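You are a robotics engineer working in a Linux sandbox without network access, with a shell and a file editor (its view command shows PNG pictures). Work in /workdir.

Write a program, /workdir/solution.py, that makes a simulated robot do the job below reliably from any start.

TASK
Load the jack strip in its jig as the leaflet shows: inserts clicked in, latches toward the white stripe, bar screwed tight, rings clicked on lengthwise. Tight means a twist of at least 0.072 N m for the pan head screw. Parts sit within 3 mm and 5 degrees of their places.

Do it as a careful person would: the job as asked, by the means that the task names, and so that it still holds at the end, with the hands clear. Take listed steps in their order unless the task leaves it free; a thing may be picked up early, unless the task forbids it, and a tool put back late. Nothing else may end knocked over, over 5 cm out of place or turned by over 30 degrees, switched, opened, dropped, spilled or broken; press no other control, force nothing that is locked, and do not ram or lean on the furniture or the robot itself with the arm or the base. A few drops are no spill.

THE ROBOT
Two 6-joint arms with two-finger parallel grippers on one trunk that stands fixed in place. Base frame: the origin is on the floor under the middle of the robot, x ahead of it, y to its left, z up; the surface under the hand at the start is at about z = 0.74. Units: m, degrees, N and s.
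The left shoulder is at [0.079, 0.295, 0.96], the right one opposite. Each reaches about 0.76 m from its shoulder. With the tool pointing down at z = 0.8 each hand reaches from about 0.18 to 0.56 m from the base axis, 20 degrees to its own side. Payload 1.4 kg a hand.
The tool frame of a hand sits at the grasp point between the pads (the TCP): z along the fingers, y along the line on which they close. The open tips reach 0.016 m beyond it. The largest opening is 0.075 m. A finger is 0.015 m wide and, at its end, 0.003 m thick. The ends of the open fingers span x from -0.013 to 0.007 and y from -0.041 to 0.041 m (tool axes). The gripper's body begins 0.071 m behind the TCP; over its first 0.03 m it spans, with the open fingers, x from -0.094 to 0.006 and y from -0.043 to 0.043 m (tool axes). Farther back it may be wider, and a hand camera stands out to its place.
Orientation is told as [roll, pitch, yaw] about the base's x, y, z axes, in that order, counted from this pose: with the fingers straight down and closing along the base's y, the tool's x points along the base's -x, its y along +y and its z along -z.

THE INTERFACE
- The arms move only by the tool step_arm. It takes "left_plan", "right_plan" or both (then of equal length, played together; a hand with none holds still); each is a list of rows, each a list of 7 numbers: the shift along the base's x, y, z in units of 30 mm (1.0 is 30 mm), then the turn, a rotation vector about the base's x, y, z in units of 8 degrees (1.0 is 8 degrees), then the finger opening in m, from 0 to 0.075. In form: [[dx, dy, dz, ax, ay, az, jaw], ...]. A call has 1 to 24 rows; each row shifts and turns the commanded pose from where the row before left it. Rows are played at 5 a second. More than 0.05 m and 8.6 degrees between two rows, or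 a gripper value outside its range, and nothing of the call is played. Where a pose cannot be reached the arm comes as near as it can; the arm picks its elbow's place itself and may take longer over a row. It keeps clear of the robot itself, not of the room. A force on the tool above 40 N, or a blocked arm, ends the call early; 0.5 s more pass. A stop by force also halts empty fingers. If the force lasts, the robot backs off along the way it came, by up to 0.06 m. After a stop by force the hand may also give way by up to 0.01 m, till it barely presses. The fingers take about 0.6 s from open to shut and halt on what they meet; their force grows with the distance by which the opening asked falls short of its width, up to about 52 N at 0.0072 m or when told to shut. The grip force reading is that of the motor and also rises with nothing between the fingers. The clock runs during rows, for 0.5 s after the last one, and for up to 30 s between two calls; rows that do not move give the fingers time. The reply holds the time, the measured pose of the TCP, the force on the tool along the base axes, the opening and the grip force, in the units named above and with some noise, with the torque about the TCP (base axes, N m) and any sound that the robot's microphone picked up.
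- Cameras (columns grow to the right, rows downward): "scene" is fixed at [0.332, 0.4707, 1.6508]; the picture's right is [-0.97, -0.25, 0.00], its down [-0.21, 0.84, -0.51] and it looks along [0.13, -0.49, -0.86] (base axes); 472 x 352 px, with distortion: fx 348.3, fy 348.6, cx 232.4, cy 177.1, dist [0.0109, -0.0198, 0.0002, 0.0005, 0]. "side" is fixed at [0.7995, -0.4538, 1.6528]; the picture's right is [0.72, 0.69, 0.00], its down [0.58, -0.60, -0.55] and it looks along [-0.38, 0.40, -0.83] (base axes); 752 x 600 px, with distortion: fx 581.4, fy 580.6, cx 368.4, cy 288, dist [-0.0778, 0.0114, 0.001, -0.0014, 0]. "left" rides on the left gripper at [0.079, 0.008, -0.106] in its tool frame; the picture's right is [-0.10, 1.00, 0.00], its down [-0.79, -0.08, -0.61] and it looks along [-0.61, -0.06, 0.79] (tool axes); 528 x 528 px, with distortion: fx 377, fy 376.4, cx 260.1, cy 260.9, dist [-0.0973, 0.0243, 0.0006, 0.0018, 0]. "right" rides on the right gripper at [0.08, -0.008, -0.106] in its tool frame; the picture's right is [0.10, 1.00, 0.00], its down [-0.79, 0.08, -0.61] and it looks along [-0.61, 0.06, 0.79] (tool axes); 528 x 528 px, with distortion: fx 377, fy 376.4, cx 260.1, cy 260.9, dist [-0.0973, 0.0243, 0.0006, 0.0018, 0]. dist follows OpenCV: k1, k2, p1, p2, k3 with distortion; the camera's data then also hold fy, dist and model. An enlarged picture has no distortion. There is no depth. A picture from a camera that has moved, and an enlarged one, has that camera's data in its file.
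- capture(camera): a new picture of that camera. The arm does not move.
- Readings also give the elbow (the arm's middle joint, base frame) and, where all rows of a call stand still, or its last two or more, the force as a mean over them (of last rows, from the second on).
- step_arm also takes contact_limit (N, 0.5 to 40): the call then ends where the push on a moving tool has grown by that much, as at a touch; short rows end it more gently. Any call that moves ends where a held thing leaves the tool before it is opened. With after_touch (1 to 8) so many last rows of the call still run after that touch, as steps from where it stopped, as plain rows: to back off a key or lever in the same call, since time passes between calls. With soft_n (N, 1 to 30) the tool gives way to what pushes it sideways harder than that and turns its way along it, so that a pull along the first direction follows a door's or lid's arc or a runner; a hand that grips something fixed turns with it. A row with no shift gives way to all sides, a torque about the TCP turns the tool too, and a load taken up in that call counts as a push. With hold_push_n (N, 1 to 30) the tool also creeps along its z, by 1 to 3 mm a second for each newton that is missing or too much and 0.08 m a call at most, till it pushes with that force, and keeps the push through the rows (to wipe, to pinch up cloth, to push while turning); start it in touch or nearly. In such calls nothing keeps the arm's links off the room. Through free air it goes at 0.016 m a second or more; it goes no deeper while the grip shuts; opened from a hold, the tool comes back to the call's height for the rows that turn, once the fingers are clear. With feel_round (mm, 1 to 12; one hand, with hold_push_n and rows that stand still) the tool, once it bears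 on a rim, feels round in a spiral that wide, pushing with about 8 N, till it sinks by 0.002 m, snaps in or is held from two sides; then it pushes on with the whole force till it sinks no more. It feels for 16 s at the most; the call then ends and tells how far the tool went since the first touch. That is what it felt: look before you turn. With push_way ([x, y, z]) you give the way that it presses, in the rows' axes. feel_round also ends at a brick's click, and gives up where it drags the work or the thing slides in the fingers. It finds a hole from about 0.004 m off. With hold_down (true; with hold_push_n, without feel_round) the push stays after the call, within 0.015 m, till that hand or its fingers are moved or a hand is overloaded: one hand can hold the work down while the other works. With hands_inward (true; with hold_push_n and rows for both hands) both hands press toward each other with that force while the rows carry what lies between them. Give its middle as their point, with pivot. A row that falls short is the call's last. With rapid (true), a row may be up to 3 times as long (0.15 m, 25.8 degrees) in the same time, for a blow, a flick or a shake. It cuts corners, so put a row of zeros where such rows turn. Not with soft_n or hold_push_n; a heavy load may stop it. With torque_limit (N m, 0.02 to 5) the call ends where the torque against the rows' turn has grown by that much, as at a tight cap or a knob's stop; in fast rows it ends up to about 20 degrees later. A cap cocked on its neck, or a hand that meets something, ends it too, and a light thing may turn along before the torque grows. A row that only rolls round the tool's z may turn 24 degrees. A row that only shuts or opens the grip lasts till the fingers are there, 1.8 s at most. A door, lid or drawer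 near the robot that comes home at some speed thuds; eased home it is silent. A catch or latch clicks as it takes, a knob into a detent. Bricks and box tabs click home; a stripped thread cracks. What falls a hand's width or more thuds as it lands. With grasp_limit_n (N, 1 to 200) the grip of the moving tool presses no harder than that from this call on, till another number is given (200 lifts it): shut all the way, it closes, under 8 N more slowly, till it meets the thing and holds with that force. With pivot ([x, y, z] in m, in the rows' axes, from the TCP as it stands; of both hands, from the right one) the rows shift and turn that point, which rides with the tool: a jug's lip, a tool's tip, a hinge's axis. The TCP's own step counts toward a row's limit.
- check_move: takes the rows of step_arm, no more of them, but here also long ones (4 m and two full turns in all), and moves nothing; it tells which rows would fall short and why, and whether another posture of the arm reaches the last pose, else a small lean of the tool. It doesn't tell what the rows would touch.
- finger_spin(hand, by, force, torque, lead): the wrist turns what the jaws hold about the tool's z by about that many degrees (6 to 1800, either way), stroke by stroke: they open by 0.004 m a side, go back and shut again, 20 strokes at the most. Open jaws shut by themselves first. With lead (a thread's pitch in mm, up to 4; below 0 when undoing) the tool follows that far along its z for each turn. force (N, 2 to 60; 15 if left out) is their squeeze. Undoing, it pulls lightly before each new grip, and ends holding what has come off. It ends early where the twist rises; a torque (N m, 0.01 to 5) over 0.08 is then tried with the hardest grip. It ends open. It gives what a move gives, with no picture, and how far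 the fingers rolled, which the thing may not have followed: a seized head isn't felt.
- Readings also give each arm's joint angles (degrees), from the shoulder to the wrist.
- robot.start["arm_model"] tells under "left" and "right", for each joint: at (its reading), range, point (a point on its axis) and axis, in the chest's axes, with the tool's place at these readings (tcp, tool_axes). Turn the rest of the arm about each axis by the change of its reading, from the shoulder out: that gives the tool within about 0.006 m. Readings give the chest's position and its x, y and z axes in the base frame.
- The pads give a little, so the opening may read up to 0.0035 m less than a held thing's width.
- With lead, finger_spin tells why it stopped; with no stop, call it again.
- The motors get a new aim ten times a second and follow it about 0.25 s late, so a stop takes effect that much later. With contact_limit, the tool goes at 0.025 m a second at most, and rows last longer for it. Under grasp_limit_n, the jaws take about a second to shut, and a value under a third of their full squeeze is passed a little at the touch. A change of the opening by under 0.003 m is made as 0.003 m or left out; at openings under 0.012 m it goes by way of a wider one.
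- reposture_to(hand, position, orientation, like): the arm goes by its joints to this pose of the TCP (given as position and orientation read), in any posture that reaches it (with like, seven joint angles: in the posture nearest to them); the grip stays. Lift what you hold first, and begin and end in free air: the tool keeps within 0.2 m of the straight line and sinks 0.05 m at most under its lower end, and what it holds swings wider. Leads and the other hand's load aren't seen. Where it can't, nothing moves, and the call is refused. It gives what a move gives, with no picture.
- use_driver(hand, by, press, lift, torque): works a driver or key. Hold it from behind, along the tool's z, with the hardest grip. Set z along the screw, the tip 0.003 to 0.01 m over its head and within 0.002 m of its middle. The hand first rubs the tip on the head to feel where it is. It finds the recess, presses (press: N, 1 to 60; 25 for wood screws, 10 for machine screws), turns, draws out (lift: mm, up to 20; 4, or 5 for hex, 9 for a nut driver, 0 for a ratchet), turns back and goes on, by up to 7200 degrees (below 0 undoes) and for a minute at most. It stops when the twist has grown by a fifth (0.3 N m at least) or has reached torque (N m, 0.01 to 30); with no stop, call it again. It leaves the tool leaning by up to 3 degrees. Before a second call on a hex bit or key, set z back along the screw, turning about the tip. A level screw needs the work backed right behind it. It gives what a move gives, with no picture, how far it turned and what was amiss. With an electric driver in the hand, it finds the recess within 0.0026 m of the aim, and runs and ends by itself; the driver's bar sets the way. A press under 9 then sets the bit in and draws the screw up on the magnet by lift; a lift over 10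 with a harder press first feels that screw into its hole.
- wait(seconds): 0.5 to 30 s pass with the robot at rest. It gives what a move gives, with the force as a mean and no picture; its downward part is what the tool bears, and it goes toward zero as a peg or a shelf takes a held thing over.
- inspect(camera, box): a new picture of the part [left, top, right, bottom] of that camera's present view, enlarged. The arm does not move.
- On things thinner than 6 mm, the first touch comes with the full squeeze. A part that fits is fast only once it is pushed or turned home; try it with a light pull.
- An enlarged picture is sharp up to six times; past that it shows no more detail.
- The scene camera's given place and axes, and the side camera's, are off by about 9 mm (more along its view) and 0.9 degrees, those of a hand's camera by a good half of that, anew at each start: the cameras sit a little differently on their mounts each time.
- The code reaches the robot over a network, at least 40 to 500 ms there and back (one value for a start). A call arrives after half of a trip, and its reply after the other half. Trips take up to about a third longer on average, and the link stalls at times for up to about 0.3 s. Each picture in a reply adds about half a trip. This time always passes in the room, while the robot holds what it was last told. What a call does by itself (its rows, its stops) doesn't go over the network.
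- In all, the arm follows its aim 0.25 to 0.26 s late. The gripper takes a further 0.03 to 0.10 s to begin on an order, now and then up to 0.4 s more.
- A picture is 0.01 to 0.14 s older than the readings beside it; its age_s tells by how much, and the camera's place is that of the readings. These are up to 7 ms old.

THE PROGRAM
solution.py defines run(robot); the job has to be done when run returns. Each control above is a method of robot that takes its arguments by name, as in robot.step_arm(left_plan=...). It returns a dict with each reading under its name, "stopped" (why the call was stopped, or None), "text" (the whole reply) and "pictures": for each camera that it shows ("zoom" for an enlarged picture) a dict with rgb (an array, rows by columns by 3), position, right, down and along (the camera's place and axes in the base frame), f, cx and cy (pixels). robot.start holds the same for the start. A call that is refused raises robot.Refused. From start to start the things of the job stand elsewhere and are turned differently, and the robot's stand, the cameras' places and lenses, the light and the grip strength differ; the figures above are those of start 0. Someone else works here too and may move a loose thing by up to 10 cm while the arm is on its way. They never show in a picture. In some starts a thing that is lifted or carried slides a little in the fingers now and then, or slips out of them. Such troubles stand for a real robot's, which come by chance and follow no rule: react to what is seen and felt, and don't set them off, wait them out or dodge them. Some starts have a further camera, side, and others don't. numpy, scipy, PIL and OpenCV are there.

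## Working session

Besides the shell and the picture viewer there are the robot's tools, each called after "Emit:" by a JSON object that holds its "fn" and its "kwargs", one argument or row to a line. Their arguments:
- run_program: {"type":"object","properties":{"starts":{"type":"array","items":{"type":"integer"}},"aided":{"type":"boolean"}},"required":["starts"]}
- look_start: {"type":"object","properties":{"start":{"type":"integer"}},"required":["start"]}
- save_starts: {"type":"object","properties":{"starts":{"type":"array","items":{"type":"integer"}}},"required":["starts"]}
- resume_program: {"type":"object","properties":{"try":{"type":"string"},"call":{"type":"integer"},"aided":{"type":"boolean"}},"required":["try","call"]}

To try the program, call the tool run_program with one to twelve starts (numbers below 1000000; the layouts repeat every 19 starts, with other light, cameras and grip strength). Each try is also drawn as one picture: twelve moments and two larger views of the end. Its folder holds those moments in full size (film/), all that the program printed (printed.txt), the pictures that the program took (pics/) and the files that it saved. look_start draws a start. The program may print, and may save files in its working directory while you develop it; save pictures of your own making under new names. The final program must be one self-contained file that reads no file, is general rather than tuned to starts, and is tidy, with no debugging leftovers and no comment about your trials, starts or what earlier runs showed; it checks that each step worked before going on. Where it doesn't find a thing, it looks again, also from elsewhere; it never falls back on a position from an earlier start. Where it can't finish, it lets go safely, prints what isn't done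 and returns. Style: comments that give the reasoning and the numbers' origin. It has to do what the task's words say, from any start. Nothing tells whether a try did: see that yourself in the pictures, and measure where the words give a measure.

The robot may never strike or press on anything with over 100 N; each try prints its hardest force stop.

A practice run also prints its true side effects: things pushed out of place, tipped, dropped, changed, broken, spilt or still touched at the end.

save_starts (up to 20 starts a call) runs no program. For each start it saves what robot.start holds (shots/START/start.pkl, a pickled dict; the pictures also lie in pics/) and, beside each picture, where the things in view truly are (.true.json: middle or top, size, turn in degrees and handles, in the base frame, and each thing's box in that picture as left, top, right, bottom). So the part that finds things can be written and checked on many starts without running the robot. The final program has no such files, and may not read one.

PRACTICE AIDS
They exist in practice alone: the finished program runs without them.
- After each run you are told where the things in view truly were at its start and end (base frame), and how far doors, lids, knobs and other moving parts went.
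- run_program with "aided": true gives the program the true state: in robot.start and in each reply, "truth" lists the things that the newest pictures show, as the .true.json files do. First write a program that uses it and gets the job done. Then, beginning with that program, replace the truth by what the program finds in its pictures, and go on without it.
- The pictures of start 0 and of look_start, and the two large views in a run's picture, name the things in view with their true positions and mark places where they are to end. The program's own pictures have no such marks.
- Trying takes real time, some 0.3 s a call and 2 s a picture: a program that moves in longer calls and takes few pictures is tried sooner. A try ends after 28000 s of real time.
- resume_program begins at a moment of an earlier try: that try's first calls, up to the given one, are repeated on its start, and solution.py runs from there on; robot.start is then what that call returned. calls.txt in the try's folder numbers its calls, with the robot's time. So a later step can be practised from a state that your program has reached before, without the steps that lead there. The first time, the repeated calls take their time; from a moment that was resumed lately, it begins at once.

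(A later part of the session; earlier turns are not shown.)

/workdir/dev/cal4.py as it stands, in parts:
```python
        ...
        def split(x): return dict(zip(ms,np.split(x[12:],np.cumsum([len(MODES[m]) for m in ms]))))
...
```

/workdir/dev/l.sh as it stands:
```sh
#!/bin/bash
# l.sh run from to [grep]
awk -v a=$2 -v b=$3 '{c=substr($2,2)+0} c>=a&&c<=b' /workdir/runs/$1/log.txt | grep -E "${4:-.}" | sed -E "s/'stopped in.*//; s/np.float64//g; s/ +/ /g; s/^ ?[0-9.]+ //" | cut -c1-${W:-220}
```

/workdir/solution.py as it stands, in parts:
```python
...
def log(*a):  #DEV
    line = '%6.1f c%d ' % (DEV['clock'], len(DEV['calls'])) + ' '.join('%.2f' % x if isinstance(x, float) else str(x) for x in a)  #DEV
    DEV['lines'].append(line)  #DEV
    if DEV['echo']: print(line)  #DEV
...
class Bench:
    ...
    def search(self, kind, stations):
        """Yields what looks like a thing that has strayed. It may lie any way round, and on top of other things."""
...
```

Emit:
{"fn": "run_program", "kwargs": {
  "starts": [50,52,65,66,67,68,75,76,49,59,72,57],
  "aided": true
}}

```text
start 50: the program ran to its end; ended at 513 s after 265 calls; force stops 0; side effects: none; picture: runs/032_start50/film.png
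truly, at the start (base frame, m): cable support bar middle [0.544, 0.203, 0.746], turned 1.0 degrees; blue data jack middle [0.484, 0.265, 0.755], turned -71.0 degrees; yellow phone jack middle [0.401, -0.169, 0.755], turned -45.0 degrees; white coax coupler middle [0.538, 0.377, 0.757], turned -73.0 degrees; blue data jack middle [0.521, -0.244, 0.755], turned 24.0 degrees; green fiber coupler middle [0.428, -0.336, 0.756], turned -68.0 degrees; red alarm jack middle [0.426, 0.272, 0.755], turned 70.0 degrees; blue data jack middle [0.427, 0.335, 0.755], turned -153.0 degrees; white coax coupler middle [0.436, -0.265, 0.757], turned -98.0 degrees; yellow phone jack middle [0.557, -0.31, 0.755], turned -21.0 degrees; green fiber coupler middle [0.423, -0.222, 0.756], turned -93.0 degrees; pan head screw middle [0.6, 0.36, 0.757], turned -90.0 degrees; orange cable ring middle [0.6, -0.245, 0.762], turned 0.0 degrees; orange cable ring middle [0.6, -0.295, 0.762], turned 0.0 degrees; cross screwdriver middle [0.436, -0.444, 0.755], turned 2.0 degrees
truly, at the end (base frame, m): cable support bar middle [0.505, 0.0, 0.81], turned -90.0 degrees; blue data jack middle [0.484, 0.265, 0.755], turned -71.0 degrees; yellow phone jack middle [0.401, -0.169, 0.755], turned -45.0 degrees; white coax coupler middle [0.538, 0.377, 0.757], turned -73.0 degrees; blue data jack middle [0.521, -0.244, 0.755], turned 24.0 degrees; green fiber coupler middle [0.428, -0.336, 0.756], turned -68.0 degrees; red alarm jack middle [0.426, 0.272, 0.755], turned 70.0 degrees; blue data jack middle [0.427, 0.335, 0.755], turned -153.0 degrees; white coax coupler middle [0.436, -0.265, 0.757], turned -98.0 degrees; yellow phone jack middle [0.557, -0.31, 0.755], turned -21.0 degrees; green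 fiber coupler middle [0.423, -0.222, 0.756], turned -93.0 degrees; pan head screw middle [0.505, 0.112, 0.809], turned -123.0 degrees; orange cable ring middle [0.6, -0.245, 0.762], turned 0.0 degrees; pan head screw middle [0.505, -0.112, 0.809], turned 127.0 degrees; orange cable ring middle [0.6, -0.295, 0.762], turned 0.0 degrees; cross screwdriver middle [0.436, -0.444, 0.755], turned 2.0 degrees

start 52: the program ran to its end; ended at 561 s after 377 calls; force stops 0; side effects: none; picture: runs/032_start52/film.png
truly, at the start (base frame, m): cable support bar middle [0.531, 0.206, 0.746], turned -9.0 degrees; blue data jack middle [0.388, 0.286, 0.755], turned -92.0 degrees; yellow phone jack middle [0.369, -0.104, 0.755], turned -84.0 degrees; white coax coupler middle [0.542, 0.35, 0.757], turned -69.0 degrees; blue data jack middle [0.363, -0.168, 0.755], turned 2.0 degrees; green fiber coupler middle [0.478, -0.384, 0.756], turned -104.0 degrees; red alarm jack middle [0.546, 0.264, 0.755], turned 76.0 degrees; blue data jack middle [0.441, 0.33, 0.755], turned -107.0 degrees; white coax coupler middle [0.428, -0.261, 0.757], turned -71.0 degrees; yellow phone jack middle [0.551, -0.337, 0.755], turned -13.0 degrees; green fiber coupler middle [0.524, -0.25, 0.756], turned -108.0 degrees; pan head screw middle [0.6, 0.36, 0.757], turned -90.0 degrees; orange cable ring middle [0.6, -0.245, 0.762], turned 0.0 degrees; orange cable ring middle [0.6, -0.295, 0.762], turned 0.0 degrees; jack strip middle [0.505, 0.0, 0.784], turned -90.0 degrees
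truly, at the end (base frame, m): cable support bar middle [0.504, 0.0, 0.81], turned -90.0 degrees; blue data jack middle [0.388, 0.286, 0.755], turned -92.0 degrees; yellow phone jack middle [0.369, -0.104, 0.755], turned -84.0 degrees; white coax coupler middle [0.542, 0.35, 0.757], turned -69.0 degrees; blue data jack middle [0.363, -0.168, 0.755], turned 2.0 degrees; green fiber coupler middle [0.478, -0.384, 0.756], turned -104.0 degrees; red alarm jack middle [0.546, 0.264, 0.755], turned 76.0 degrees; blue data jack middle [0.441, 0.33, 0.755], turned -107.0 degrees; white coax coupler middle [0.428, -0.261, 0.757], turned -71.0 degrees; yellow phone jack middle [0.551, -0.337, 0.755], turned -13.0 degrees; green fiber coupler middle [0.524, -0.25, 0.756], turned -108.0 degrees; pan head screw middle [0.505, 0.112, 0.809], turned -109.0 degrees; orange cable ring middle [0.6, -0.245, 0.762], turned 0.0 degrees; pan head screw middle [0.504, -0.112, 0.809], turned -150.0 degrees; orange cable ring middle [0.6, -0.295, 0.762], turned 0.0 degrees; cross screwdriver middle [0.601, -0.443, 0.755], turned 9.0 degrees
the bar: it missed its pockets

start 65: the program ran to its end; ended at 442 s after 265 calls; force stops 0; side effects: none; picture: runs/032_start65/film.png
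truly, at the start (base frame, m): cable support bar middle [0.528, 0.209, 0.746], turned -7.0 degrees; blue data jack middle [0.366, 0.177, 0.755], turned -77.0 degrees; yellow phone jack middle [0.597, -0.125, 0.755], turned -57.0 degrees; white coax coupler middle [0.533, 0.35, 0.757], turned -103.0 degrees; blue data jack middle [0.355, -0.296, 0.755], turned 16.0 degrees; green fiber coupler middle [0.441, -0.35, 0.756], turned -95.0 degrees; red alarm jack middle [0.548, 0.313, 0.755], turned 88.0 degrees; blue data jack middle [0.358, 0.279, 0.755], turned -91.0 degrees; white coax coupler middle [0.41, -0.109, 0.757], turned -56.0 degrees; yellow phone jack middle [0.509, -0.242, 0.755], turned 4.0 degrees; green fiber coupler middle [0.548, -0.247, 0.756], turned -76.0 degrees; pan head screw middle [0.6, 0.36, 0.757], turned -90.0 degrees; orange cable ring middle [0.6, -0.245, 0.762], turned 0.0 degrees; pan head screw middle [0.6, 0.31, 0.757], turned -90.0 degrees; orange cable ring middle [0.6, -0.295, 0.762], turned 0.0 degrees
truly, at the end (base frame, m): cable support bar middle [0.505, 0.0, 0.81], turned -90.0 degrees; blue data jack middle [0.366, 0.177, 0.755], turned -77.0 degrees; yellow phone jack middle [0.597, -0.125, 0.755], turned -57.0 degrees; white coax coupler middle [0.533, 0.35, 0.757], turned -103.0 degrees; blue data jack middle [0.355, -0.296, 0.755], turned 16.0 degrees; green fiber coupler middle [0.441, -0.35, 0.756], turned -95.0 degrees; red alarm jack middle [0.548, 0.313, 0.755], turned 88.0 degrees; blue data jack middle [0.358, 0.279, 0.755], turned -91.0 degrees; white coax coupler middle [0.41, -0.109, 0.757], turned -56.0 degrees; yellow phone jack middle [0.509, -0.242, 0.755], turned 4.0 degrees; green fiber coupler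 middle [0.548, -0.247, 0.756], turned -76.0 degrees; pan head screw middle [0.505, 0.112, 0.809], turned 90.0 degrees; orange cable ring middle [0.6, -0.245, 0.762], turned 0.0 degrees; pan head screw middle [0.505, -0.112, 0.809], turned -124.0 degrees; orange cable ring middle [0.6, -0.295, 0.762], turned 0.0 degrees

start 66: the program ran to its end; ended at 777 s after 425 calls; force stops 0; side effects: none; picture: runs/032_start66/film.png
truly, at the start (base frame, m): cable support bar middle [0.502, 0.221, 0.746], turned 6.0 degrees; blue data jack middle [0.4, 0.289, 0.755], turned -95.0 degrees; yellow phone jack middle [0.429, -0.263, 0.755], turned -85.0 degrees; white coax coupler middle [0.537, 0.318, 0.757], turned -55.0 degrees; blue data jack middle [0.344, -0.236, 0.755], turned -22.0 degrees; green fiber coupler middle [0.395, -0.321, 0.756], turned -105.0 degrees; red alarm jack middle [0.417, 0.164, 0.755], turned 72.0 degrees; blue data jack middle [0.459, 0.339, 0.755], turned -148.0 degrees; white coax coupler middle [0.526, -0.221, 0.757], turned -113.0 degrees; yellow phone jack middle [0.497, -0.367, 0.755], turned 26.0 degrees; green fiber coupler middle [0.458, -0.185, 0.756], turned -100.0 degrees; pan head screw middle [0.6, 0.36, 0.757], turned -90.0 degrees; orange cable ring middle [0.6, -0.245, 0.762], turned 0.0 degrees; pan head screw middle [0.6, 0.31, 0.757], turned -90.0 degrees; orange cable ring middle [0.6, -0.295, 0.762], turned 0.0 degrees; cross screwdriver middle [0.639, -0.414, 0.755], turned -3.0 degrees
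truly, at the end (base frame, m): cable support bar middle [0.506, 0.0, 0.81], turned -90.0 degrees; blue data jack middle [0.4, 0.289, 0.755], turned -95.0 degrees; yellow phone jack middle [0.429, -0.263, 0.755], turned -85.0 degrees; white coax coupler middle [0.537, 0.318, 0.757], turned -55.0 degrees; blue data jack middle [0.344, -0.236, 0.755], turned -22.0 degrees; green fiber coupler middle [0.395, -0.321, 0.756], turned -105.0 degrees; red alarm jack middle [0.417, 0.164, 0.755], turned 72.0 degrees; blue data jack middle [0.459, 0.339, 0.755], turned -148.0 degrees; white coax coupler middle [0.526, -0.221, 0.757], turned -113.0 degrees; yellow phone jack middle [0.497, -0.367, 0.755], turned 26.0 degrees; green fiber coupler middle [0.458, -0.185, 0.756], turned -100.0 degrees; pan head screw middle [0.505, 0.111, 0.809], turned 100.0 degrees; orange cable ring middle [0.6, -0.245, 0.762], turned 0.0 degrees; pan head screw middle [0.505, -0.113, 0.809], turned 75.0 degrees; orange cable ring middle [0.6, -0.295, 0.762], turned 0.0 degrees
the bar: the left arm was stopped on its way
the right screw: it has to be taken in another grip

start 67: the program ran to its end; ended at 675 s after 386 calls; force stops 0; side effects: none; picture: runs/032_start67/film.png
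truly, at the start (base frame, m): cable support bar middle [0.564, 0.213, 0.746], turned 2.0 degrees; blue data jack middle [0.481, 0.255, 0.755], turned -120.0 degrees; yellow phone jack middle [0.373, -0.193, 0.755], turned -69.0 degrees; white coax coupler middle [0.425, 0.336, 0.757], turned -53.0 degrees; blue data jack middle [0.478, -0.21, 0.755], turned 37.0 degrees; green fiber coupler middle [0.347, -0.276, 0.756], turned -101.0 degrees; red alarm jack middle [0.547, 0.302, 0.755], turned 85.0 degrees; blue data jack middle [0.491, 0.298, 0.755], turned -143.0 degrees; white coax coupler middle [0.42, -0.147, 0.757], turned -73.0 degrees; yellow phone jack middle [0.54, -0.346, 0.755], turned 9.0 degrees; green fiber coupler middle [0.412, -0.313, 0.756], turned -58.0 degrees; pan head screw middle [0.6, 0.36, 0.757], turned -90.0 degrees; orange cable ring middle [0.6, -0.245, 0.762], turned 0.0 degrees; pan head screw middle [0.6, 0.31, 0.757], turned -90.0 degrees; orange cable ring middle [0.6, -0.295, 0.762], turned 0.0 degrees
truly, at the end (base frame, m): cable support bar middle [0.506, 0.001, 0.81], turned -90.0 degrees; blue data jack middle [0.481, 0.255, 0.755], turned -120.0 degrees; yellow phone jack middle [0.373, -0.193, 0.755], turned -69.0 degrees; white coax coupler middle [0.425, 0.336, 0.757], turned -53.0 degrees; blue data jack middle [0.478, -0.21, 0.755], turned 37.0 degrees; green fiber coupler middle [0.347, -0.276, 0.756], turned -101.0 degrees; red alarm jack middle [0.547, 0.302, 0.755], turned 85.0 degrees; blue data jack middle [0.491, 0.298, 0.755], turned -143.0 degrees; white coax coupler middle [0.42, -0.147, 0.757], turned -73.0 degrees; yellow phone jack middle [0.54, -0.346, 0.755], turned 9.0 degrees; green fiber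 coupler middle [0.412, -0.313, 0.756], turned -58.0 degrees; pan head screw middle [0.505, 0.112, 0.809], turned -100.0 degrees; orange cable ring middle [0.6, -0.245, 0.762], turned 0.0 degrees; pan head screw middle [0.505, -0.112, 0.809], turned 155.0 degrees; orange cable ring middle [0.6, -0.295, 0.762], turned 0.0 degrees
the bar: it missed its pockets

start 68: the program ran to its end; ended at 1109 s after 541 calls; force stops 0; side effects: none; picture: runs/032_start68/film.png
truly, at the start (base frame, m): cable support bar middle [0.525, 0.185, 0.746], turned -15.0 degrees; blue data jack middle [0.473, 0.253, 0.755], turned -116.0 degrees; yellow phone jack middle [0.382, -0.21, 0.755], turned -31.0 degrees; white coax coupler middle [0.423, 0.305, 0.757], turned -87.0 degrees; blue data jack middle [0.484, -0.214, 0.755], turned -24.0 degrees; green fiber coupler middle [0.465, -0.345, 0.756], turned -76.0 degrees; red alarm jack middle [0.528, 0.261, 0.755], turned 121.0 degrees; blue data jack middle [0.489, 0.312, 0.755], turned -128.0 degrees; white coax coupler middle [0.417, -0.264, 0.757], turned -117.0 degrees; yellow phone jack middle [0.465, -0.264, 0.755], turned 15.0 degrees; green fiber coupler middle [0.529, -0.22, 0.756], turned -121.0 degrees; pan head screw middle [0.6, 0.36, 0.757], turned -90.0 degrees; orange cable ring middle [0.6, -0.245, 0.762], turned 0.0 degrees; pan head screw middle [0.6, 0.31, 0.757], turned -90.0 degrees; orange cable ring middle [0.6, -0.295, 0.762], turned 0.0 degrees; cross screwdriver middle [0.553, -0.429, 0.755], turned 13.0 degrees
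truly, at the end (base frame, m): cable support bar middle [0.505, 0.001, 0.81], turned -90.0 degrees; blue data jack middle [0.473, 0.253, 0.755], turned -116.0 degrees; yellow phone jack middle [0.382, -0.21, 0.755], turned -31.0 degrees; white coax coupler middle [0.423, 0.305, 0.757], turned -87.0 degrees; blue data jack middle [0.484, -0.214, 0.755], turned -24.0 degrees; green fiber coupler middle [0.465, -0.345, 0.756], turned -76.0 degrees; red alarm jack middle [0.528, 0.261, 0.755], turned 121.0 degrees; blue data jack middle [0.489, 0.312, 0.755], turned -128.0 degrees; white coax coupler middle [0.417, -0.264, 0.757], turned -117.0 degrees; yellow phone jack middle [0.465, -0.264, 0.755], turned 15.0 degrees; green fiber coupler middle [0.529, -0.22, 0.756], turned -121.0 degrees; pan head screw middle [0.505, -0.112, 0.809], turned -24.0 degrees; orange cable ring middle [0.6, -0.245, 0.762], turned 0.0 degrees; pan head screw middle [0.505, 0.112, 0.809], turned -61.0 degrees; orange cable ring middle [0.6, -0.295, 0.762], turned 0.0 degrees; cross screwdriver middle [0.553, -0.429, 0.755], turned 13.0 degrees
the left screw: something is in the fingers' way
the right screw: it is no longer where it was seen
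the right screw: it has to be taken in another grip

start 75: the program ran to its end; ended at 751 s after 405 calls; force stops 0; side effects: none; picture: runs/032_start75/film.png
truly, at the start (base frame, m): cable support bar middle [0.489, 0.23, 0.746], turned -6.0 degrees; blue data jack middle [0.429, 0.294, 0.755], turned -100.0 degrees; yellow phone jack middle [0.534, -0.227, 0.755], turned -104.0 degrees; white coax coupler middle [0.541, 0.352, 0.757], turned -83.0 degrees; blue data jack middle [0.354, -0.261, 0.755], turned 11.0 degrees; green fiber coupler middle [0.398, -0.317, 0.756], turned -112.0 degrees; red alarm jack middle [0.482, 0.279, 0.755], turned 94.0 degrees; blue data jack middle [0.548, 0.28, 0.755], turned -111.0 degrees; white coax coupler middle [0.583, -0.132, 0.757], turned -105.0 degrees; yellow phone jack middle [0.49, -0.316, 0.755], turned -12.0 degrees; green fiber coupler middle [0.549, -0.302, 0.756], turned -91.0 degrees; pan head screw middle [0.6, 0.36, 0.757], turned -90.0 degrees; orange cable ring middle [0.6, -0.245, 0.762], turned 0.0 degrees; pan head screw middle [0.6, 0.31, 0.757], turned -90.0 degrees; orange cable ring middle [0.6, -0.295, 0.762], turned 0.0 degrees; cross screwdriver middle [0.603, -0.429, 0.755], turned -3.0 degrees
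truly, at the end (base frame, m): cable support bar middle [0.505, -0.001, 0.81], turned -90.0 degrees; blue data jack middle [0.429, 0.294, 0.755], turned -100.0 degrees; yellow phone jack middle [0.534, -0.227, 0.755], turned -104.0 degrees; white coax coupler middle [0.541, 0.352, 0.757], turned -83.0 degrees; blue data jack middle [0.354, -0.261, 0.755], turned 11.0 degrees; green fiber coupler middle [0.398, -0.317, 0.756], turned -112.0 degrees; red alarm jack middle [0.482, 0.279, 0.755], turned 94.0 degrees; blue data jack middle [0.548, 0.28, 0.755], turned -111.0 degrees; white coax coupler middle [0.583, -0.132, 0.757], turned -105.0 degrees; yellow phone jack middle [0.49, -0.316, 0.755], turned -12.0 degrees; green fiber coupler middle [0.549, -0.302, 0.756], turned -91.0 degrees; pan head screw middle [0.505, 0.111, 0.809], turned -6.0 degrees; orange cable ring middle [0.6, -0.245, 0.762], turned 0.0 degrees; pan head screw middle [0.505, -0.113, 0.809], turned -166.0 degrees; orange cable ring middle [0.6, -0.295, 0.762], turned 0.0 degrees; cross screwdriver middle [0.603, -0.429, 0.755], turned -3.0 degrees
the left screw: something is in the fingers' way

start 76: the program ran to its end; ended at 660 s after 376 calls; force stops 0; side effects: none; picture: runs/032_start76/film.png
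truly, at the start (base frame, m): cable support bar middle [0.46, 0.203, 0.746], turned 1.0 degrees; blue data jack middle [0.405, 0.258, 0.755], turned -94.0 degrees; yellow phone jack middle [0.41, -0.199, 0.755], turned -84.0 degrees; white coax coupler middle [0.541, 0.343, 0.757], turned -69.0 degrees; blue data jack middle [0.368, -0.307, 0.755], turned 1.0 degrees; green fiber coupler middle [0.481, -0.373, 0.756], turned -111.0 degrees; red alarm jack middle [0.443, 0.278, 0.755], turned 86.0 degrees; blue data jack middle [0.375, 0.334, 0.755], turned -137.0 degrees; white coax coupler middle [0.664, -0.112, 0.757], turned -57.0 degrees; yellow phone jack middle [0.436, -0.318, 0.755], turned 7.0 degrees; green fiber coupler middle [0.555, -0.288, 0.756], turned -84.0 degrees; pan head screw middle [0.6, 0.36, 0.757], turned -90.0 degrees; orange cable ring middle [0.6, -0.245, 0.762], turned 0.0 degrees; pan head screw middle [0.6, 0.31, 0.757], turned -90.0 degrees; orange cable ring middle [0.6, -0.295, 0.762], turned 0.0 degrees; jack strip middle [0.505, 0.0, 0.784], turned -90.0 degrees
truly, at the end (base frame, m): cable support bar middle [0.505, 0.0, 0.81], turned -90.0 degrees; blue data jack middle [0.405, 0.258, 0.755], turned -94.0 degrees; yellow phone jack middle [0.41, -0.199, 0.755], turned -84.0 degrees; white coax coupler middle [0.541, 0.343, 0.757], turned -69.0 degrees; blue data jack middle [0.368, -0.307, 0.755], turned 1.0 degrees; green fiber coupler middle [0.481, -0.373, 0.756], turned -111.0 degrees; red alarm jack middle [0.443, 0.278, 0.755], turned 86.0 degrees; blue data jack middle [0.375, 0.334, 0.755], turned -137.0 degrees; white coax coupler middle [0.664, -0.112, 0.757], turned -57.0 degrees; yellow phone jack middle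 [0.436, -0.318, 0.755], turned 7.0 degrees; green fiber coupler middle [0.555, -0.288, 0.756], turned -84.0 degrees; pan head screw middle [0.505, 0.111, 0.809], turned 104.0 degrees; orange cable ring middle [0.6, -0.245, 0.762], turned 0.0 degrees; pan head screw middle [0.505, -0.113, 0.809], turned 143.0 degrees; orange cable ring middle [0.6, -0.295, 0.762], turned 0.0 degrees

start 49: the program ran to its end; ended at 483 s after 247 calls; force stops 0; side effects: none; picture: runs/032_start49/film.png
truly, at the start (base frame, m): cable support bar middle [0.525, 0.184, 0.746], turned -15.0 degrees; blue data jack middle [0.473, 0.253, 0.755], turned -116.0 degrees; yellow phone jack middle [0.382, -0.211, 0.755], turned -31.0 degrees; white coax coupler middle [0.424, 0.305, 0.757], turned -87.0 degrees; blue data jack middle [0.484, -0.215, 0.755], turned -24.0 degrees; green fiber coupler middle [0.465, -0.345, 0.756], turned -76.0 degrees; red alarm jack middle [0.529, 0.261, 0.755], turned 121.0 degrees; blue data jack middle [0.489, 0.312, 0.755], turned -128.0 degrees; white coax coupler middle [0.417, -0.264, 0.757], turned -117.0 degrees; yellow phone jack middle [0.465, -0.264, 0.755], turned 15.0 degrees; green fiber coupler middle [0.529, -0.22, 0.756], turned -121.0 degrees; pan head screw middle [0.6, 0.36, 0.757], turned -90.0 degrees; orange cable ring middle [0.6, -0.245, 0.762], turned 0.0 degrees; orange cable ring middle [0.6, -0.295, 0.762], turned 0.0 degrees; cross screwdriver middle [0.553, -0.429, 0.755], turned 13.0 degrees
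truly, at the end (base frame, m): cable support bar middle [0.505, 0.0, 0.81], turned -90.0 degrees; blue data jack middle [0.473, 0.253, 0.755], turned -116.0 degrees; yellow phone jack middle [0.382, -0.211, 0.755], turned -31.0 degrees; white coax coupler middle [0.424, 0.305, 0.757], turned -87.0 degrees; blue data jack middle [0.484, -0.215, 0.755], turned -24.0 degrees; green fiber coupler middle [0.465, -0.345, 0.756], turned -76.0 degrees; red alarm jack middle [0.529, 0.261, 0.755], turned 121.0 degrees; blue data jack middle [0.489, 0.312, 0.755], turned -128.0 degrees; white coax coupler middle [0.417, -0.264, 0.757], turned -117.0 degrees; yellow phone jack middle [0.465, -0.264, 0.755], turned 15.0 degrees; green fiber coupler middle [0.529, -0.22, 0.756], turned -121.0 degrees; pan head screw middle [0.505, 0.112, 0.809], turned -120.0 degrees; orange cable ring middle [0.6, -0.245, 0.762], turned 0.0 degrees; pan head screw middle [0.505, -0.112, 0.809], turned -165.0 degrees; orange cable ring middle [0.6, -0.295, 0.762], turned 0.0 degrees; cross screwdriver middle [0.553, -0.429, 0.755], turned 13.0 degrees

start 59: the program ran to its end; ended at 447 s after 270 calls; force stops 0; side effects: none; picture: runs/032_start59/film.png
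truly, at the start (base frame, m): cable support bar middle [0.519, 0.194, 0.746], turned 16.0 degrees; blue data jack middle [0.452, 0.286, 0.755], turned -56.0 degrees; yellow phone jack middle [0.437, -0.252, 0.755], turned -42.0 degrees; white coax coupler middle [0.536, 0.346, 0.757], turned -77.0 degrees; blue data jack middle [0.495, -0.26, 0.755], turned 11.0 degrees; green fiber coupler middle [0.341, -0.252, 0.756], turned -112.0 degrees; red alarm jack middle [0.507, 0.267, 0.755], turned 71.0 degrees; blue data jack middle [0.489, 0.345, 0.755], turned -136.0 degrees; white coax coupler middle [0.609, -0.145, 0.757], turned -90.0 degrees; yellow phone jack middle [0.466, -0.348, 0.755], turned -8.0 degrees; green fiber coupler middle [0.548, -0.199, 0.756], turned -106.0 degrees; pan head screw middle [0.6, 0.36, 0.757], turned -90.0 degrees; orange cable ring middle [0.6, -0.245, 0.762], turned 0.0 degrees; pan head screw middle [0.6, 0.31, 0.757], turned -90.0 degrees; orange cable ring middle [0.6, -0.295, 0.762], turned 0.0 degrees; cross screwdriver middle [0.584, -0.434, 0.755], turned -20.0 degrees
truly, at the end (base frame, m): cable support bar middle [0.505, 0.0, 0.81], turned -90.0 degrees; blue data jack middle [0.452, 0.286, 0.755], turned -56.0 degrees; yellow phone jack middle [0.437, -0.252, 0.755], turned -42.0 degrees; white coax coupler middle [0.536, 0.346, 0.757], turned -77.0 degrees; blue data jack middle [0.495, -0.26, 0.755], turned 11.0 degrees; green fiber coupler middle [0.341, -0.252, 0.756], turned -112.0 degrees; red alarm jack middle [0.507, 0.267, 0.755], turned 71.0 degrees; blue data jack middle [0.489, 0.345, 0.755], turned -136.0 degrees; white coax coupler middle [0.609, -0.145, 0.757], turned -90.0 degrees; yellow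 phone jack middle [0.466, -0.348, 0.755], turned -8.0 degrees; green fiber coupler middle [0.548, -0.199, 0.756], turned -106.0 degrees; pan head screw middle [0.505, 0.112, 0.809], turned -74.0 degrees; orange cable ring middle [0.6, -0.245, 0.762], turned 0.0 degrees; pan head screw middle [0.505, -0.112, 0.809], turned -143.0 degrees; orange cable ring middle [0.6, -0.295, 0.762], turned 0.0 degrees; cross screwdriver middle [0.584, -0.434, 0.755], turned -20.0 degrees

start 72: the program ran to its end; ended at 578 s after 296 calls; force stops 0; side effects: none; picture: runs/032_start72/film.png
truly, at the start (base frame, m): cable support bar middle [0.571, 0.192, 0.746], turned -18.0 degrees; blue data jack middle [0.363, 0.266, 0.755], turned -94.0 degrees; yellow phone jack middle [0.465, -0.193, 0.755], turned -67.0 degrees; white coax coupler middle [0.519, 0.377, 0.757], turned -88.0 degrees; blue data jack middle [0.387, -0.155, 0.755], turned 33.0 degrees; green fiber coupler middle [0.356, -0.276, 0.756], turned -100.0 degrees; red alarm jack middle [0.467, 0.27, 0.755], turned 54.0 degrees; blue data jack middle [0.502, 0.336, 0.755], turned -123.0 degrees; white coax coupler middle [0.549, -0.198, 0.757], turned -90.0 degrees; yellow phone jack middle [0.434, -0.367, 0.755], turned -28.0 degrees; green fiber coupler middle [0.539, -0.299, 0.756], turned -124.0 degrees; pan head screw middle [0.6, 0.36, 0.757], turned -90.0 degrees; orange cable ring middle [0.6, -0.245, 0.762], turned 0.0 degrees; pan head screw middle [0.6, 0.31, 0.757], turned -90.0 degrees; orange cable ring middle [0.6, -0.295, 0.762], turned 0.0 degrees; cross screwdriver middle [0.667, -0.422, 0.755], turned -22.0 degrees
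truly, at the end (base frame, m): cable support bar middle [0.505, 0.0, 0.81], turned -90.0 degrees; blue data jack middle [0.363, 0.266, 0.755], turned -94.0 degrees; yellow phone jack middle [0.465, -0.193, 0.755], turned -67.0 degrees; white coax coupler middle [0.519, 0.377, 0.757], turned -88.0 degrees; blue data jack middle [0.387, -0.155, 0.755], turned 33.0 degrees; green fiber coupler middle [0.356, -0.276, 0.756], turned -100.0 degrees; red alarm jack middle [0.467, 0.27, 0.755], turned 54.0 degrees; blue data jack middle [0.502, 0.336, 0.755], turned -123.0 degrees; white coax coupler middle [0.549, -0.198, 0.757], turned -90.0 degrees; yellow phone jack middle [0.434, -0.367, 0.755], turned -28.0 degrees; green fiber coupler middle [0.539, -0.299, 0.756], turned -124.0 degrees; pan head screw middle [0.505, 0.112, 0.809], turned 104.0 degrees; orange cable ring middle [0.6, -0.245, 0.762], turned 0.0 degrees; pan head screw middle [0.505, -0.112, 0.809], turned -92.0 degrees; orange cable ring middle [0.6, -0.295, 0.762], turned 0.0 degrees
the bar: the left arm was stopped on its way

start 57: the program ran to its end; ended at 968 s after 470 calls; force stops 0; side effects: none; picture: runs/032_start57/film.png
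truly, at the start (base frame, m): cable support bar middle [0.46, 0.203, 0.746], turned 1.0 degrees; blue data jack middle [0.405, 0.258, 0.755], turned -94.0 degrees; yellow phone jack middle [0.41, -0.199, 0.755], turned -84.0 degrees; white coax coupler middle [0.541, 0.344, 0.757], turned -69.0 degrees; blue data jack middle [0.368, -0.307, 0.755], turned 1.0 degrees; green fiber coupler middle [0.481, -0.373, 0.756], turned -111.0 degrees; red alarm jack middle [0.443, 0.279, 0.755], turned 86.0 degrees; blue data jack middle [0.375, 0.334, 0.755], turned -137.0 degrees; white coax coupler middle [0.664, -0.112, 0.757], turned -57.0 degrees; yellow phone jack middle [0.436, -0.318, 0.755], turned 7.0 degrees; green fiber coupler middle [0.556, -0.287, 0.756], turned -84.0 degrees; pan head screw middle [0.6, 0.36, 0.757], turned -90.0 degrees; orange cable ring middle [0.6, -0.245, 0.762], turned 0.0 degrees; pan head screw middle [0.6, 0.31, 0.757], turned -90.0 degrees; orange cable ring middle [0.6, -0.295, 0.762], turned 0.0 degrees; jack strip middle [0.505, 0.0, 0.784], turned -90.0 degrees
truly, at the end (base frame, m): cable support bar middle [0.505, 0.001, 0.81], turned -90.0 degrees; blue data jack middle [0.405, 0.258, 0.755], turned -94.0 degrees; yellow phone jack middle [0.41, -0.199, 0.755], turned -84.0 degrees; white coax coupler middle [0.541, 0.344, 0.757], turned -69.0 degrees; blue data jack middle [0.368, -0.307, 0.755], turned 1.0 degrees; green fiber coupler middle [0.481, -0.373, 0.756], turned -111.0 degrees; red alarm jack middle [0.443, 0.279, 0.755], turned 86.0 degrees; blue data jack middle [0.375, 0.334, 0.755], turned -137.0 degrees; white coax coupler middle [0.664, -0.112, 0.757], turned -57.0 degrees; yellow phone jack middle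 [0.436, -0.318, 0.755], turned 7.0 degrees; green fiber coupler middle [0.556, -0.287, 0.756], turned -84.0 degrees; pan head screw middle [0.604, 0.358, 0.758], turned -104.0 degrees; orange cable ring middle [0.6, -0.245, 0.762], turned 0.0 degrees; pan head screw middle [0.505, 0.112, 0.809], turned -144.0 degrees; orange cable ring middle [0.6, -0.295, 0.762], turned 0.0 degrees
the bar: it is no longer where it was seen
the left screw: the grip missed it
the right screw: it is no longer where it was seen
the right screw: it is no longer where it was seen
RuntimeError('enough')
```

```bash
cd /workdir && cp old/final_030.py solution.py && cd dev && cat > pk2.py <<'E'
import sys,re,glob
for d in sorted(sum((glob.glob('/workdir/runs/'+a) for a in sys.argv[1:]),[])):
    L=[re.sub(r' +',' ',l) for l in open(d+'/log.txt').read().splitlines()]
    on=False; out=''; lag='';tr='0'; g=False; n=0
    for l in L:
        if 'take screw' in l:
            if out: print(out)
            on=True; out='%s %s %s:'%(d[-2:],l.split()[1] if l[0]!=' ' else l.split()[1],','.join(re.findall(r'\[(.*?)\]',l)[0].split()[1:])); n=0; tr='?'
        if not on: continue
        if ' mv ' in l: lag=re.search(r'lag \[(.*?)\]',l).group(1).split()[2]; n+=1
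        if 'TRUE pan' in l: tr=l.split()[-1]
        if 'SPOIL' in l: out+=' S'
        if 'at grip' in l: out+=' [n%d z%s y%s'%(n,lag,''); n=0
        if 'gripped' in l: g=True
        if 'fit head' in l:
            a=re.findall(r'\[(.*?)\]',l); ly=float(a[2].split()[1])
            if g: out+=' est%.0f true%s]'%(ly,tr); g=False
            elif n<6 or abs(ly)>2: out+=' (%.0f)'%ly if abs(ly)>2 else ''
        if 'fit held' in l: out+=' held '+','.join('%.0f'%float(x) for x in re.findall(r'\[(.*?)\]',l)[1].split()[3:5])+' true'+tr; on=False
        if 'TROUBLE' in l: out+=l.split('TROUBLE')[1]; on=False; g=False
    print(out)
E
python3 pk2.py '032*' | sed 's/ y est/ e/g; s/true/t/g' | cut -c1-260
```

```text
49 c132 10.,120.: S [n24 z3.7 e-0 t?] held -0,-1 t1
49 c187 -34.,0.: S [n17 z1.9 e5 t5] held 3,0 t5
50 c125 5.,119.: S [n13 z1.1 e7 t8] [n13 z0.9 e-3 t3] held -3,-1 t3
50 c187 -35.,60.: S [n14 z1.8 e15 t15] (13) (13) (13) [n12 z1.9 e-1 t4] held -0,3 t4
52 c193 5.,119.: S [n20 z1.4 e-15 t16] [n9 z1.2 e-10 t11] (-11) (-12) (-12) [n16 z1.4 e-7 t7] [n11 z2.1 e-4 t5] held -5,-0 t5
52 c295 -34.,-16.: S [n22 z3.3 e1 t1] held 2,0 t1
57 c142 10.,119.: S [n13 z3.4 e-19 t24] [n27 z5.1 e8 t8] [n27 z3.5 y the grip missed it
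57 c272 5.,119.: S [n18 z2.1 e-18 t22] [n5 z0.9 e-6 t6] held -6,-1 t6
57 c344 -45.,35.: it is no longer where it was seen
57 c460 -44.,101.: it is no longer where it was seen
59 c131 0.,-106.: S [n14 z1.3 e3 t2] held 1,-1 t2
59 c193 -35.,-15.: S [n18 z3.2 e11 t12] [n10 z2.4 e-0 t0] held 0,0 t0
65 c123 5.,-106.: S [n7 z1.2 e2 t4] held 3,-1 t4
65 c166 -35.,-45.: S [n16 z2. e5 t6] [n11 z1.2 e1 t2] held 0,-1 t2
66 c159 10.,-106.: S [n25 z5.2 e-15 t15] (-14) (-14) (-14) [n21 z5.3 e-7 t8] [n27 z4.6 e-0 t1] held -1,0 t0
66 c278 -35.,-61.: S [n8 z1.6 e-11 t12] (-13) (-13) (-13) [n9 z2.4 e4 t7] held 3,-6 t7
66 c340 -1.,7.: [n7 z1.6 y held 0,-5 t76
66 c359 -44.,90.: [n9 z5.7 y held -0,1 t74
67 c155 10.,120.: S [n19 z4.6 e6 t6] [n27 z4.9 e-16 t16] (-14) (-14) (-14) [n27 z5.2 e10 t11] (13) (14) (14) [n27 z6.3 e-6 t7] held -5,1 t6
67 c307 -35.,59.: S [n6 z2.2 e-11 t11] (-13) [n4 z-0.3 e9 t9] [n19 z3.1 e-6 t8] held -2,0 t5
68 c120 10.,120.: S [n18 z4.5 e9 t9] (12) (12) (12) [n27 z4.4 y something is in the fingers' way
68 c225 -20.,45.: S [n8 z2. e-3 t3] held -2,-0 t3
68 c281 52.,-135.: it is no longer where it was seen
68 c344 -35.,44.: S [n20 z6.9 e2 t28] held 15,9 t28
68 c472 -1.,19.: [n3 z1.5 y held 0,-5 t76
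68 c487 -39.,90.: [n9 z3.5 y held 1,0 t75
72 c136 10.,-106.: S [n15 z5.1 e13 t13] (13) [n9 z5.2 e2 t3] held 2,-2 t4
72 c223 -35.,-61.: S [n11 z3.2 e10 t12] (12) (11) [n9 z2.4 e-3 t5] held -1,5 t5
75 c127 10.,-106.: S [n29 z10.2 e14 t26] [n9 z8.8 e18 t19] (15) (16) (16) [n27 z11. y something is in the fingers' way
75 c256 10.,-106.:
75 c262 -21.,-17.: S [n19 z4.3 e-11 t13] [n21 z3.5 e-3 t3] held -3,-13 t3
75 c342 -36.,15.: S [n6 z1.1 e-2 t2] held -1,-0 t2
76 c115 5.,-106.: S [n23 z2.1 e8 t10] [n12 z1.8 e-11 t11] (-13) (-13) (-13) [n19 z2.6 e-8 t9] [n14 z1.6 e-1 t1] held -1,-1 t1
76 c240 -35.,59.: S [n9 z0.4 e-17 t18] [n26 z1.4 e-7 t6] [n22 z1.6 e-16 t16] (-14) (-14) (-14) [n13 z0.6 e-0 t2] held -1,-2 t2
```

```bash
cd /workdir/dev && W=125 ./l.sh 032_start57 186 232 | sed 's/ T \[[^]]*\]//' | head -80
```

```text
c186 mv l 1 [ 89.5 363.9 2.9] lag [ 9.9 5.1 4.8 0.6 -2.6 0.8] F [7. 3.8 4.2] jaw 20.90 0.00 
c187 mv l 1 [ 89.4 364. 2.8] lag [10.1 5.3 4.8 0.6 -2.7 0.7] F [8.6 3.2 3.5] jaw 20.90 0.00 
c188 mv l 1 [ 89.7 363.7 2.9] lag [10.4 5.1 5. 0.7 -2.8 0.8] F [8.1 4.8 4.5] jaw 20.90 0.20 
c189 mv l 1 [ 89.6 363.7 2.8] lag [10.3 5.1 5.1 0.7 -2.8 0.7] F [7.7 5. 5.2] jaw 20.90 0.10 
c189 at grip [ 1.29 -0.02 0.23 0.09 -0.81 0. ]
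c190 TRUE pan head screw [0.599, 0.36, 0.757] -87.00 8
c190 mv l 4 [ 87. 362.1 2.9] lag [ 7.7 3.5 5.3 0.1 -2. 0.5] F [2. 3.6 5.2] jaw 7.80 39.60 
c190 gripped [-1.33 -1.64 0.36 -0.55 -0.04 -0.3 ]
c191 fit head p92 screw [ 92.3 357.7 -20.3 8.7 -1. -89.9] 0.62 [ 5.82 -0.03 12.96] [12.01 8.31]
c192 TRUE pan head screw [0.6, 0.36, 0.757] -87.00 0
c192 mv l 3 [ 84.5 360.9 2.5] lag [ 5.2 2.3 5. -0.3 -1.4 0.3] F [-3.5 1.4 6. ] jaw 20.90 0.00 
c193 mv l 2 [ 85. 361.2 3.9] lag [ 2.8 0.8 2.4 -0.2 -1. 0. ] F [10.4 3.1 1.1] jaw 20.90 0.40 
c194 mv l 1 [ 85.1 361.7 3.4] lag [ 0.6 -0.3 2.6 -0.5 -0.2 -0.2] F [-8.9 -3.1 1.7] jaw 20.90 0.00 
c195 mv l 2 [ 85.4 361.5 3. ] lag [-1.3 -1.5 2.6 -0.8 0.2 -0.3] F [-7. -1.2 2.9] jaw 20.90 0.00 
c196 mv l 1 [ 85.6 361.9 3.3] lag [-3. -2.3 3.2 -1. 0.2 -0.3] F [7.8 3.2 4.3] jaw 20.60 0.10 
c197 mv l 1 [ 85.3 362.5 2.8] lag [-5.1 -2.6 3.1 -1.3 0.9 -0.3] F [-11.4 -2.7 3.5] jaw 20.60 0.10 
c198 mv l 1 [ 85.5 362. 3. ] lag [-6.9 -3.8 3.4 -1.4 1.2 -0.4] F [5.6 2.6 3.9] jaw 20.60 0.10 
c199 mv l 1 [ 85.6 362.1 2.5] lag [-8.6 -4.5 3.2 -1.7 1.7 -0.6] F [-13.6 -2.4 5.3] jaw 20.60 0.10 
c200 fit head p93 screw [ 94. 359.5 -20.8 -0.2 -0.4 -89.9] 0.58 [ 5.64 -5.6 12.68] [10.03 1.22]
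c201 mv l 2 [ 86.1 362. 2.5] lag [-12.5 -5.4 3.3 -1.7 2.8 -0.7] F [-12.9 -2.5 6.4] jaw 20.60 0.10 
c202 mv l 1 [ 85.8 363.2 2.6] lag [-14. -6.3 3.4 -1.9 3. -0.8] F [-6.9 -1.2 6.5] jaw 20.60 0.00 
c203 mv l 1 [ 85.8 363.3 2.6] lag [-14. -7.2 3.4 -2.1 3. -0.8] F [-6.3 -0.8 5.8] jaw 20.30 0.10 
c204 mv l 1 [ 85.8 364.5 2.7] lag [-14. -7. 3.5 -2.3 3.1 -0.8] F [-11.7 -3.4 6.9] jaw 20.60 0.00 
c205 mv l 1 [ 85.9 364.5 2.7] lag [-13.9 -7.3 3.6 -2.4 3.1 -0.9] F [-11.8 -3. 6.5] jaw 20.30 0.10 
c206 mv l 1 [ 85.6 364.5 2.4] lag [-14.2 -7.6 3.4 -2.2 2.8 -0.9] F [-11.6 -3.1 5.8] jaw 20.60 0.10 
c207 fit head p94 screw [ 93.8 362.1 -20.9 -0.2 -0.5 -90. ] 0.57 [ 5.76 -5.49 12.47] [9.74 1.13]
c208 mv l 1 [ 85.9 363.8 2.4] lag [-14.9 -8. 3.3 -2.3 2.9 -1. ] F [-12.4 -2.8 6.7] jaw 20.30 0.00 
c209 mv l 1 [ 85.9 364.3 2.4] lag [-14.9 -8.4 3.2 -2.3 2.9 -1. ] F [-11.3 -3. 5.6] jaw 20.30 0.10 
c210 mv l 1 [ 85.6 365. 2.3] lag [-15.2 -8.4 3. -2.3 2.9 -1. ] F [-15.5 -3.1 7.1] jaw 20.30 0.00 
c211 mv l 1 [ 85.7 365. 2.4] lag [-15.1 -8.8 3. -2.3 2.9 -1. ] F [-11.3 -2.8 7.1] jaw 20.30 0.00 
c212 mv l 1 [ 85.7 365.2 2.4] lag [-15.1 -9. 2.9 -2.3 2.9 -0.9] F [-11.6 -2.2 6.7] jaw 20.30 0.00 
c213 mv l 1 [ 92.4 369.4 2.6] lag [-8.4 -5. 3. -1.4 1.6 -0.8] F [-11.3 -4.3 4.3] jaw 21.20 0.80 
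c214 fit head p95 screw [ 93.7 362.7 -20.1 -0.1 -0.4 -89.9] 0.60 [ 6.22 2.92 12.41] [ 9.63 -0.34]
c215 mv l 1 [ 92.8 367.1 2.5] lag [-8. -2.9 3.1 -1.1 1.6 -0.8] F [-10.2 -2.3 4.6] jaw 20.60 0.00 
c216 mv l 1 [ 93.2 366.3 2.8] lag [-7.2 -3. 3.3 -0.9 1.3 -0.9] F [5.1 1.9 5.3] jaw 21.20 0.80 
c217 mv l 1 [ 93.1 366.3 2.7] lag [-6.7 -2.8 3.3 -0.9 1. -0.6] F [5.3 3.5 6.2] jaw 20.90 1.00 
c218 mv l 1 [ 93.5 366.7 2.5] lag [-5.8 -2.1 3.2 -0.9 1.1 -0.5] F [-10.1 -2.2 4.1] jaw 20.60 0.10 
c219 mv l 1 [ 93.5 366.8 2.6] lag [-5. -1.6 3.3 -0.9 1.1 -0.3] F [-9.6 -2.3 4.8] jaw 20.60 0.00 
c220 mv l 1 [ 93.6 366.4 2.8] lag [-4.2 -1.5 3.5 -0.7 0.7 -0.2] F [4.9 3.6 6.2] jaw 20.60 0.10 
c220 at grip [ 1.6 0.58 0.26 0.21 -0.41 0.25]
c221 TRUE pan head screw [0.605, 0.359, 0.76] -97.00 53
c221 mv l 4 [ 92.3 365.5 2.7] lag [-5.5 -2.4 3.5 -1.2 1.2 -0.5] F [3.6 2.1 6.2] jaw 3.80 2.00 
c221 gripped [ 0.29 -0.33 0.22 -0.24 0.02 -0.07]
c221 TROUBLE the grip missed it
c221 STEP the left screw 1
c222 mv l 3 [ 92.3 365.5 2.7] lag [-5.5 -2.4 3.5 -1.2 1.2 -0.5] F [3.4 1.6 5. ] jaw 3.80 2.50 
c223 TRUE pan head screw [0.604, 0.358, 0.758] -103.00 60
c223 mv l 3 [ 89.9 364.1 3.7] lag [-7.9 -3.8 4.5 -1.7 1.5 -0.7] F [5.7 1.9 2.5] jaw 10.40 0.00 
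c224 mv l 1 [ 94.5 366.5 3.1] lag [-4.7 -2.1 1.8 -1.1 0.7 -0.6] F [4. 1.7 4.2] jaw 10.70 0.70 
c225 TRUE pan head screw [0.604, 0.358, 0.758] -104.00 60
c225 mv l 3 [ 97. 368.1 21.8] lag [-1. -0.1 -3.2 -0.2 -0. -0.3] F [-1.9 0.2 -2.8] jaw 10.40 0.10 
c226 mv l 0 [ 97.2 368.3 22.1] lag [ 0.2 0.2 0.3 -0. -0.1 0.1] F [-5.7 -0.7 -0.6] jaw 10.40 0.10 reset 
c226 travel left height 31.84
c227 mv l 45 [-22.4 216.5 142.3] lag [110.2 39.4 -30.9 -11.7 23.7 71.4] F [7.9 0.3 1.5] jaw 10.40 0.00 
c228 mv l 45 [-133.4 177.8 172.7] lag [ 0. 0.7 -0.3 0. 0.1 0.4] F [-2.2 1.2 -2.1] jaw 10.40 0.10 
c229 fit tie p96 strip [-1.5 -0.2 -2.4 0.3 0. 0.1] 0.59 [-1.53 -0.17 -2.38]
c229 fit perch p97 plate [-0.4 0.6 0.4 0.1 0.1 0.1] 0.53 [ 0.02 0.28 -0.1 -0.01 -0.11 0.08]
c229 travel left height 173.01
c230 mv l 25 [-224.6 221. 214.6] lag [ 0.9 -0.9 -1. 0. 0. -0.2] F [ 1. -0.6 -1.3] jaw 10.40 0.00 
c231 mv l 25 [-224.6 221. 214.7] lag [ 0.9 -0.9 -0.9 0. 0. -0.2] F [ 0.6 0.3 -1.6] jaw 10.40 0.10 
c232 scan p98
```

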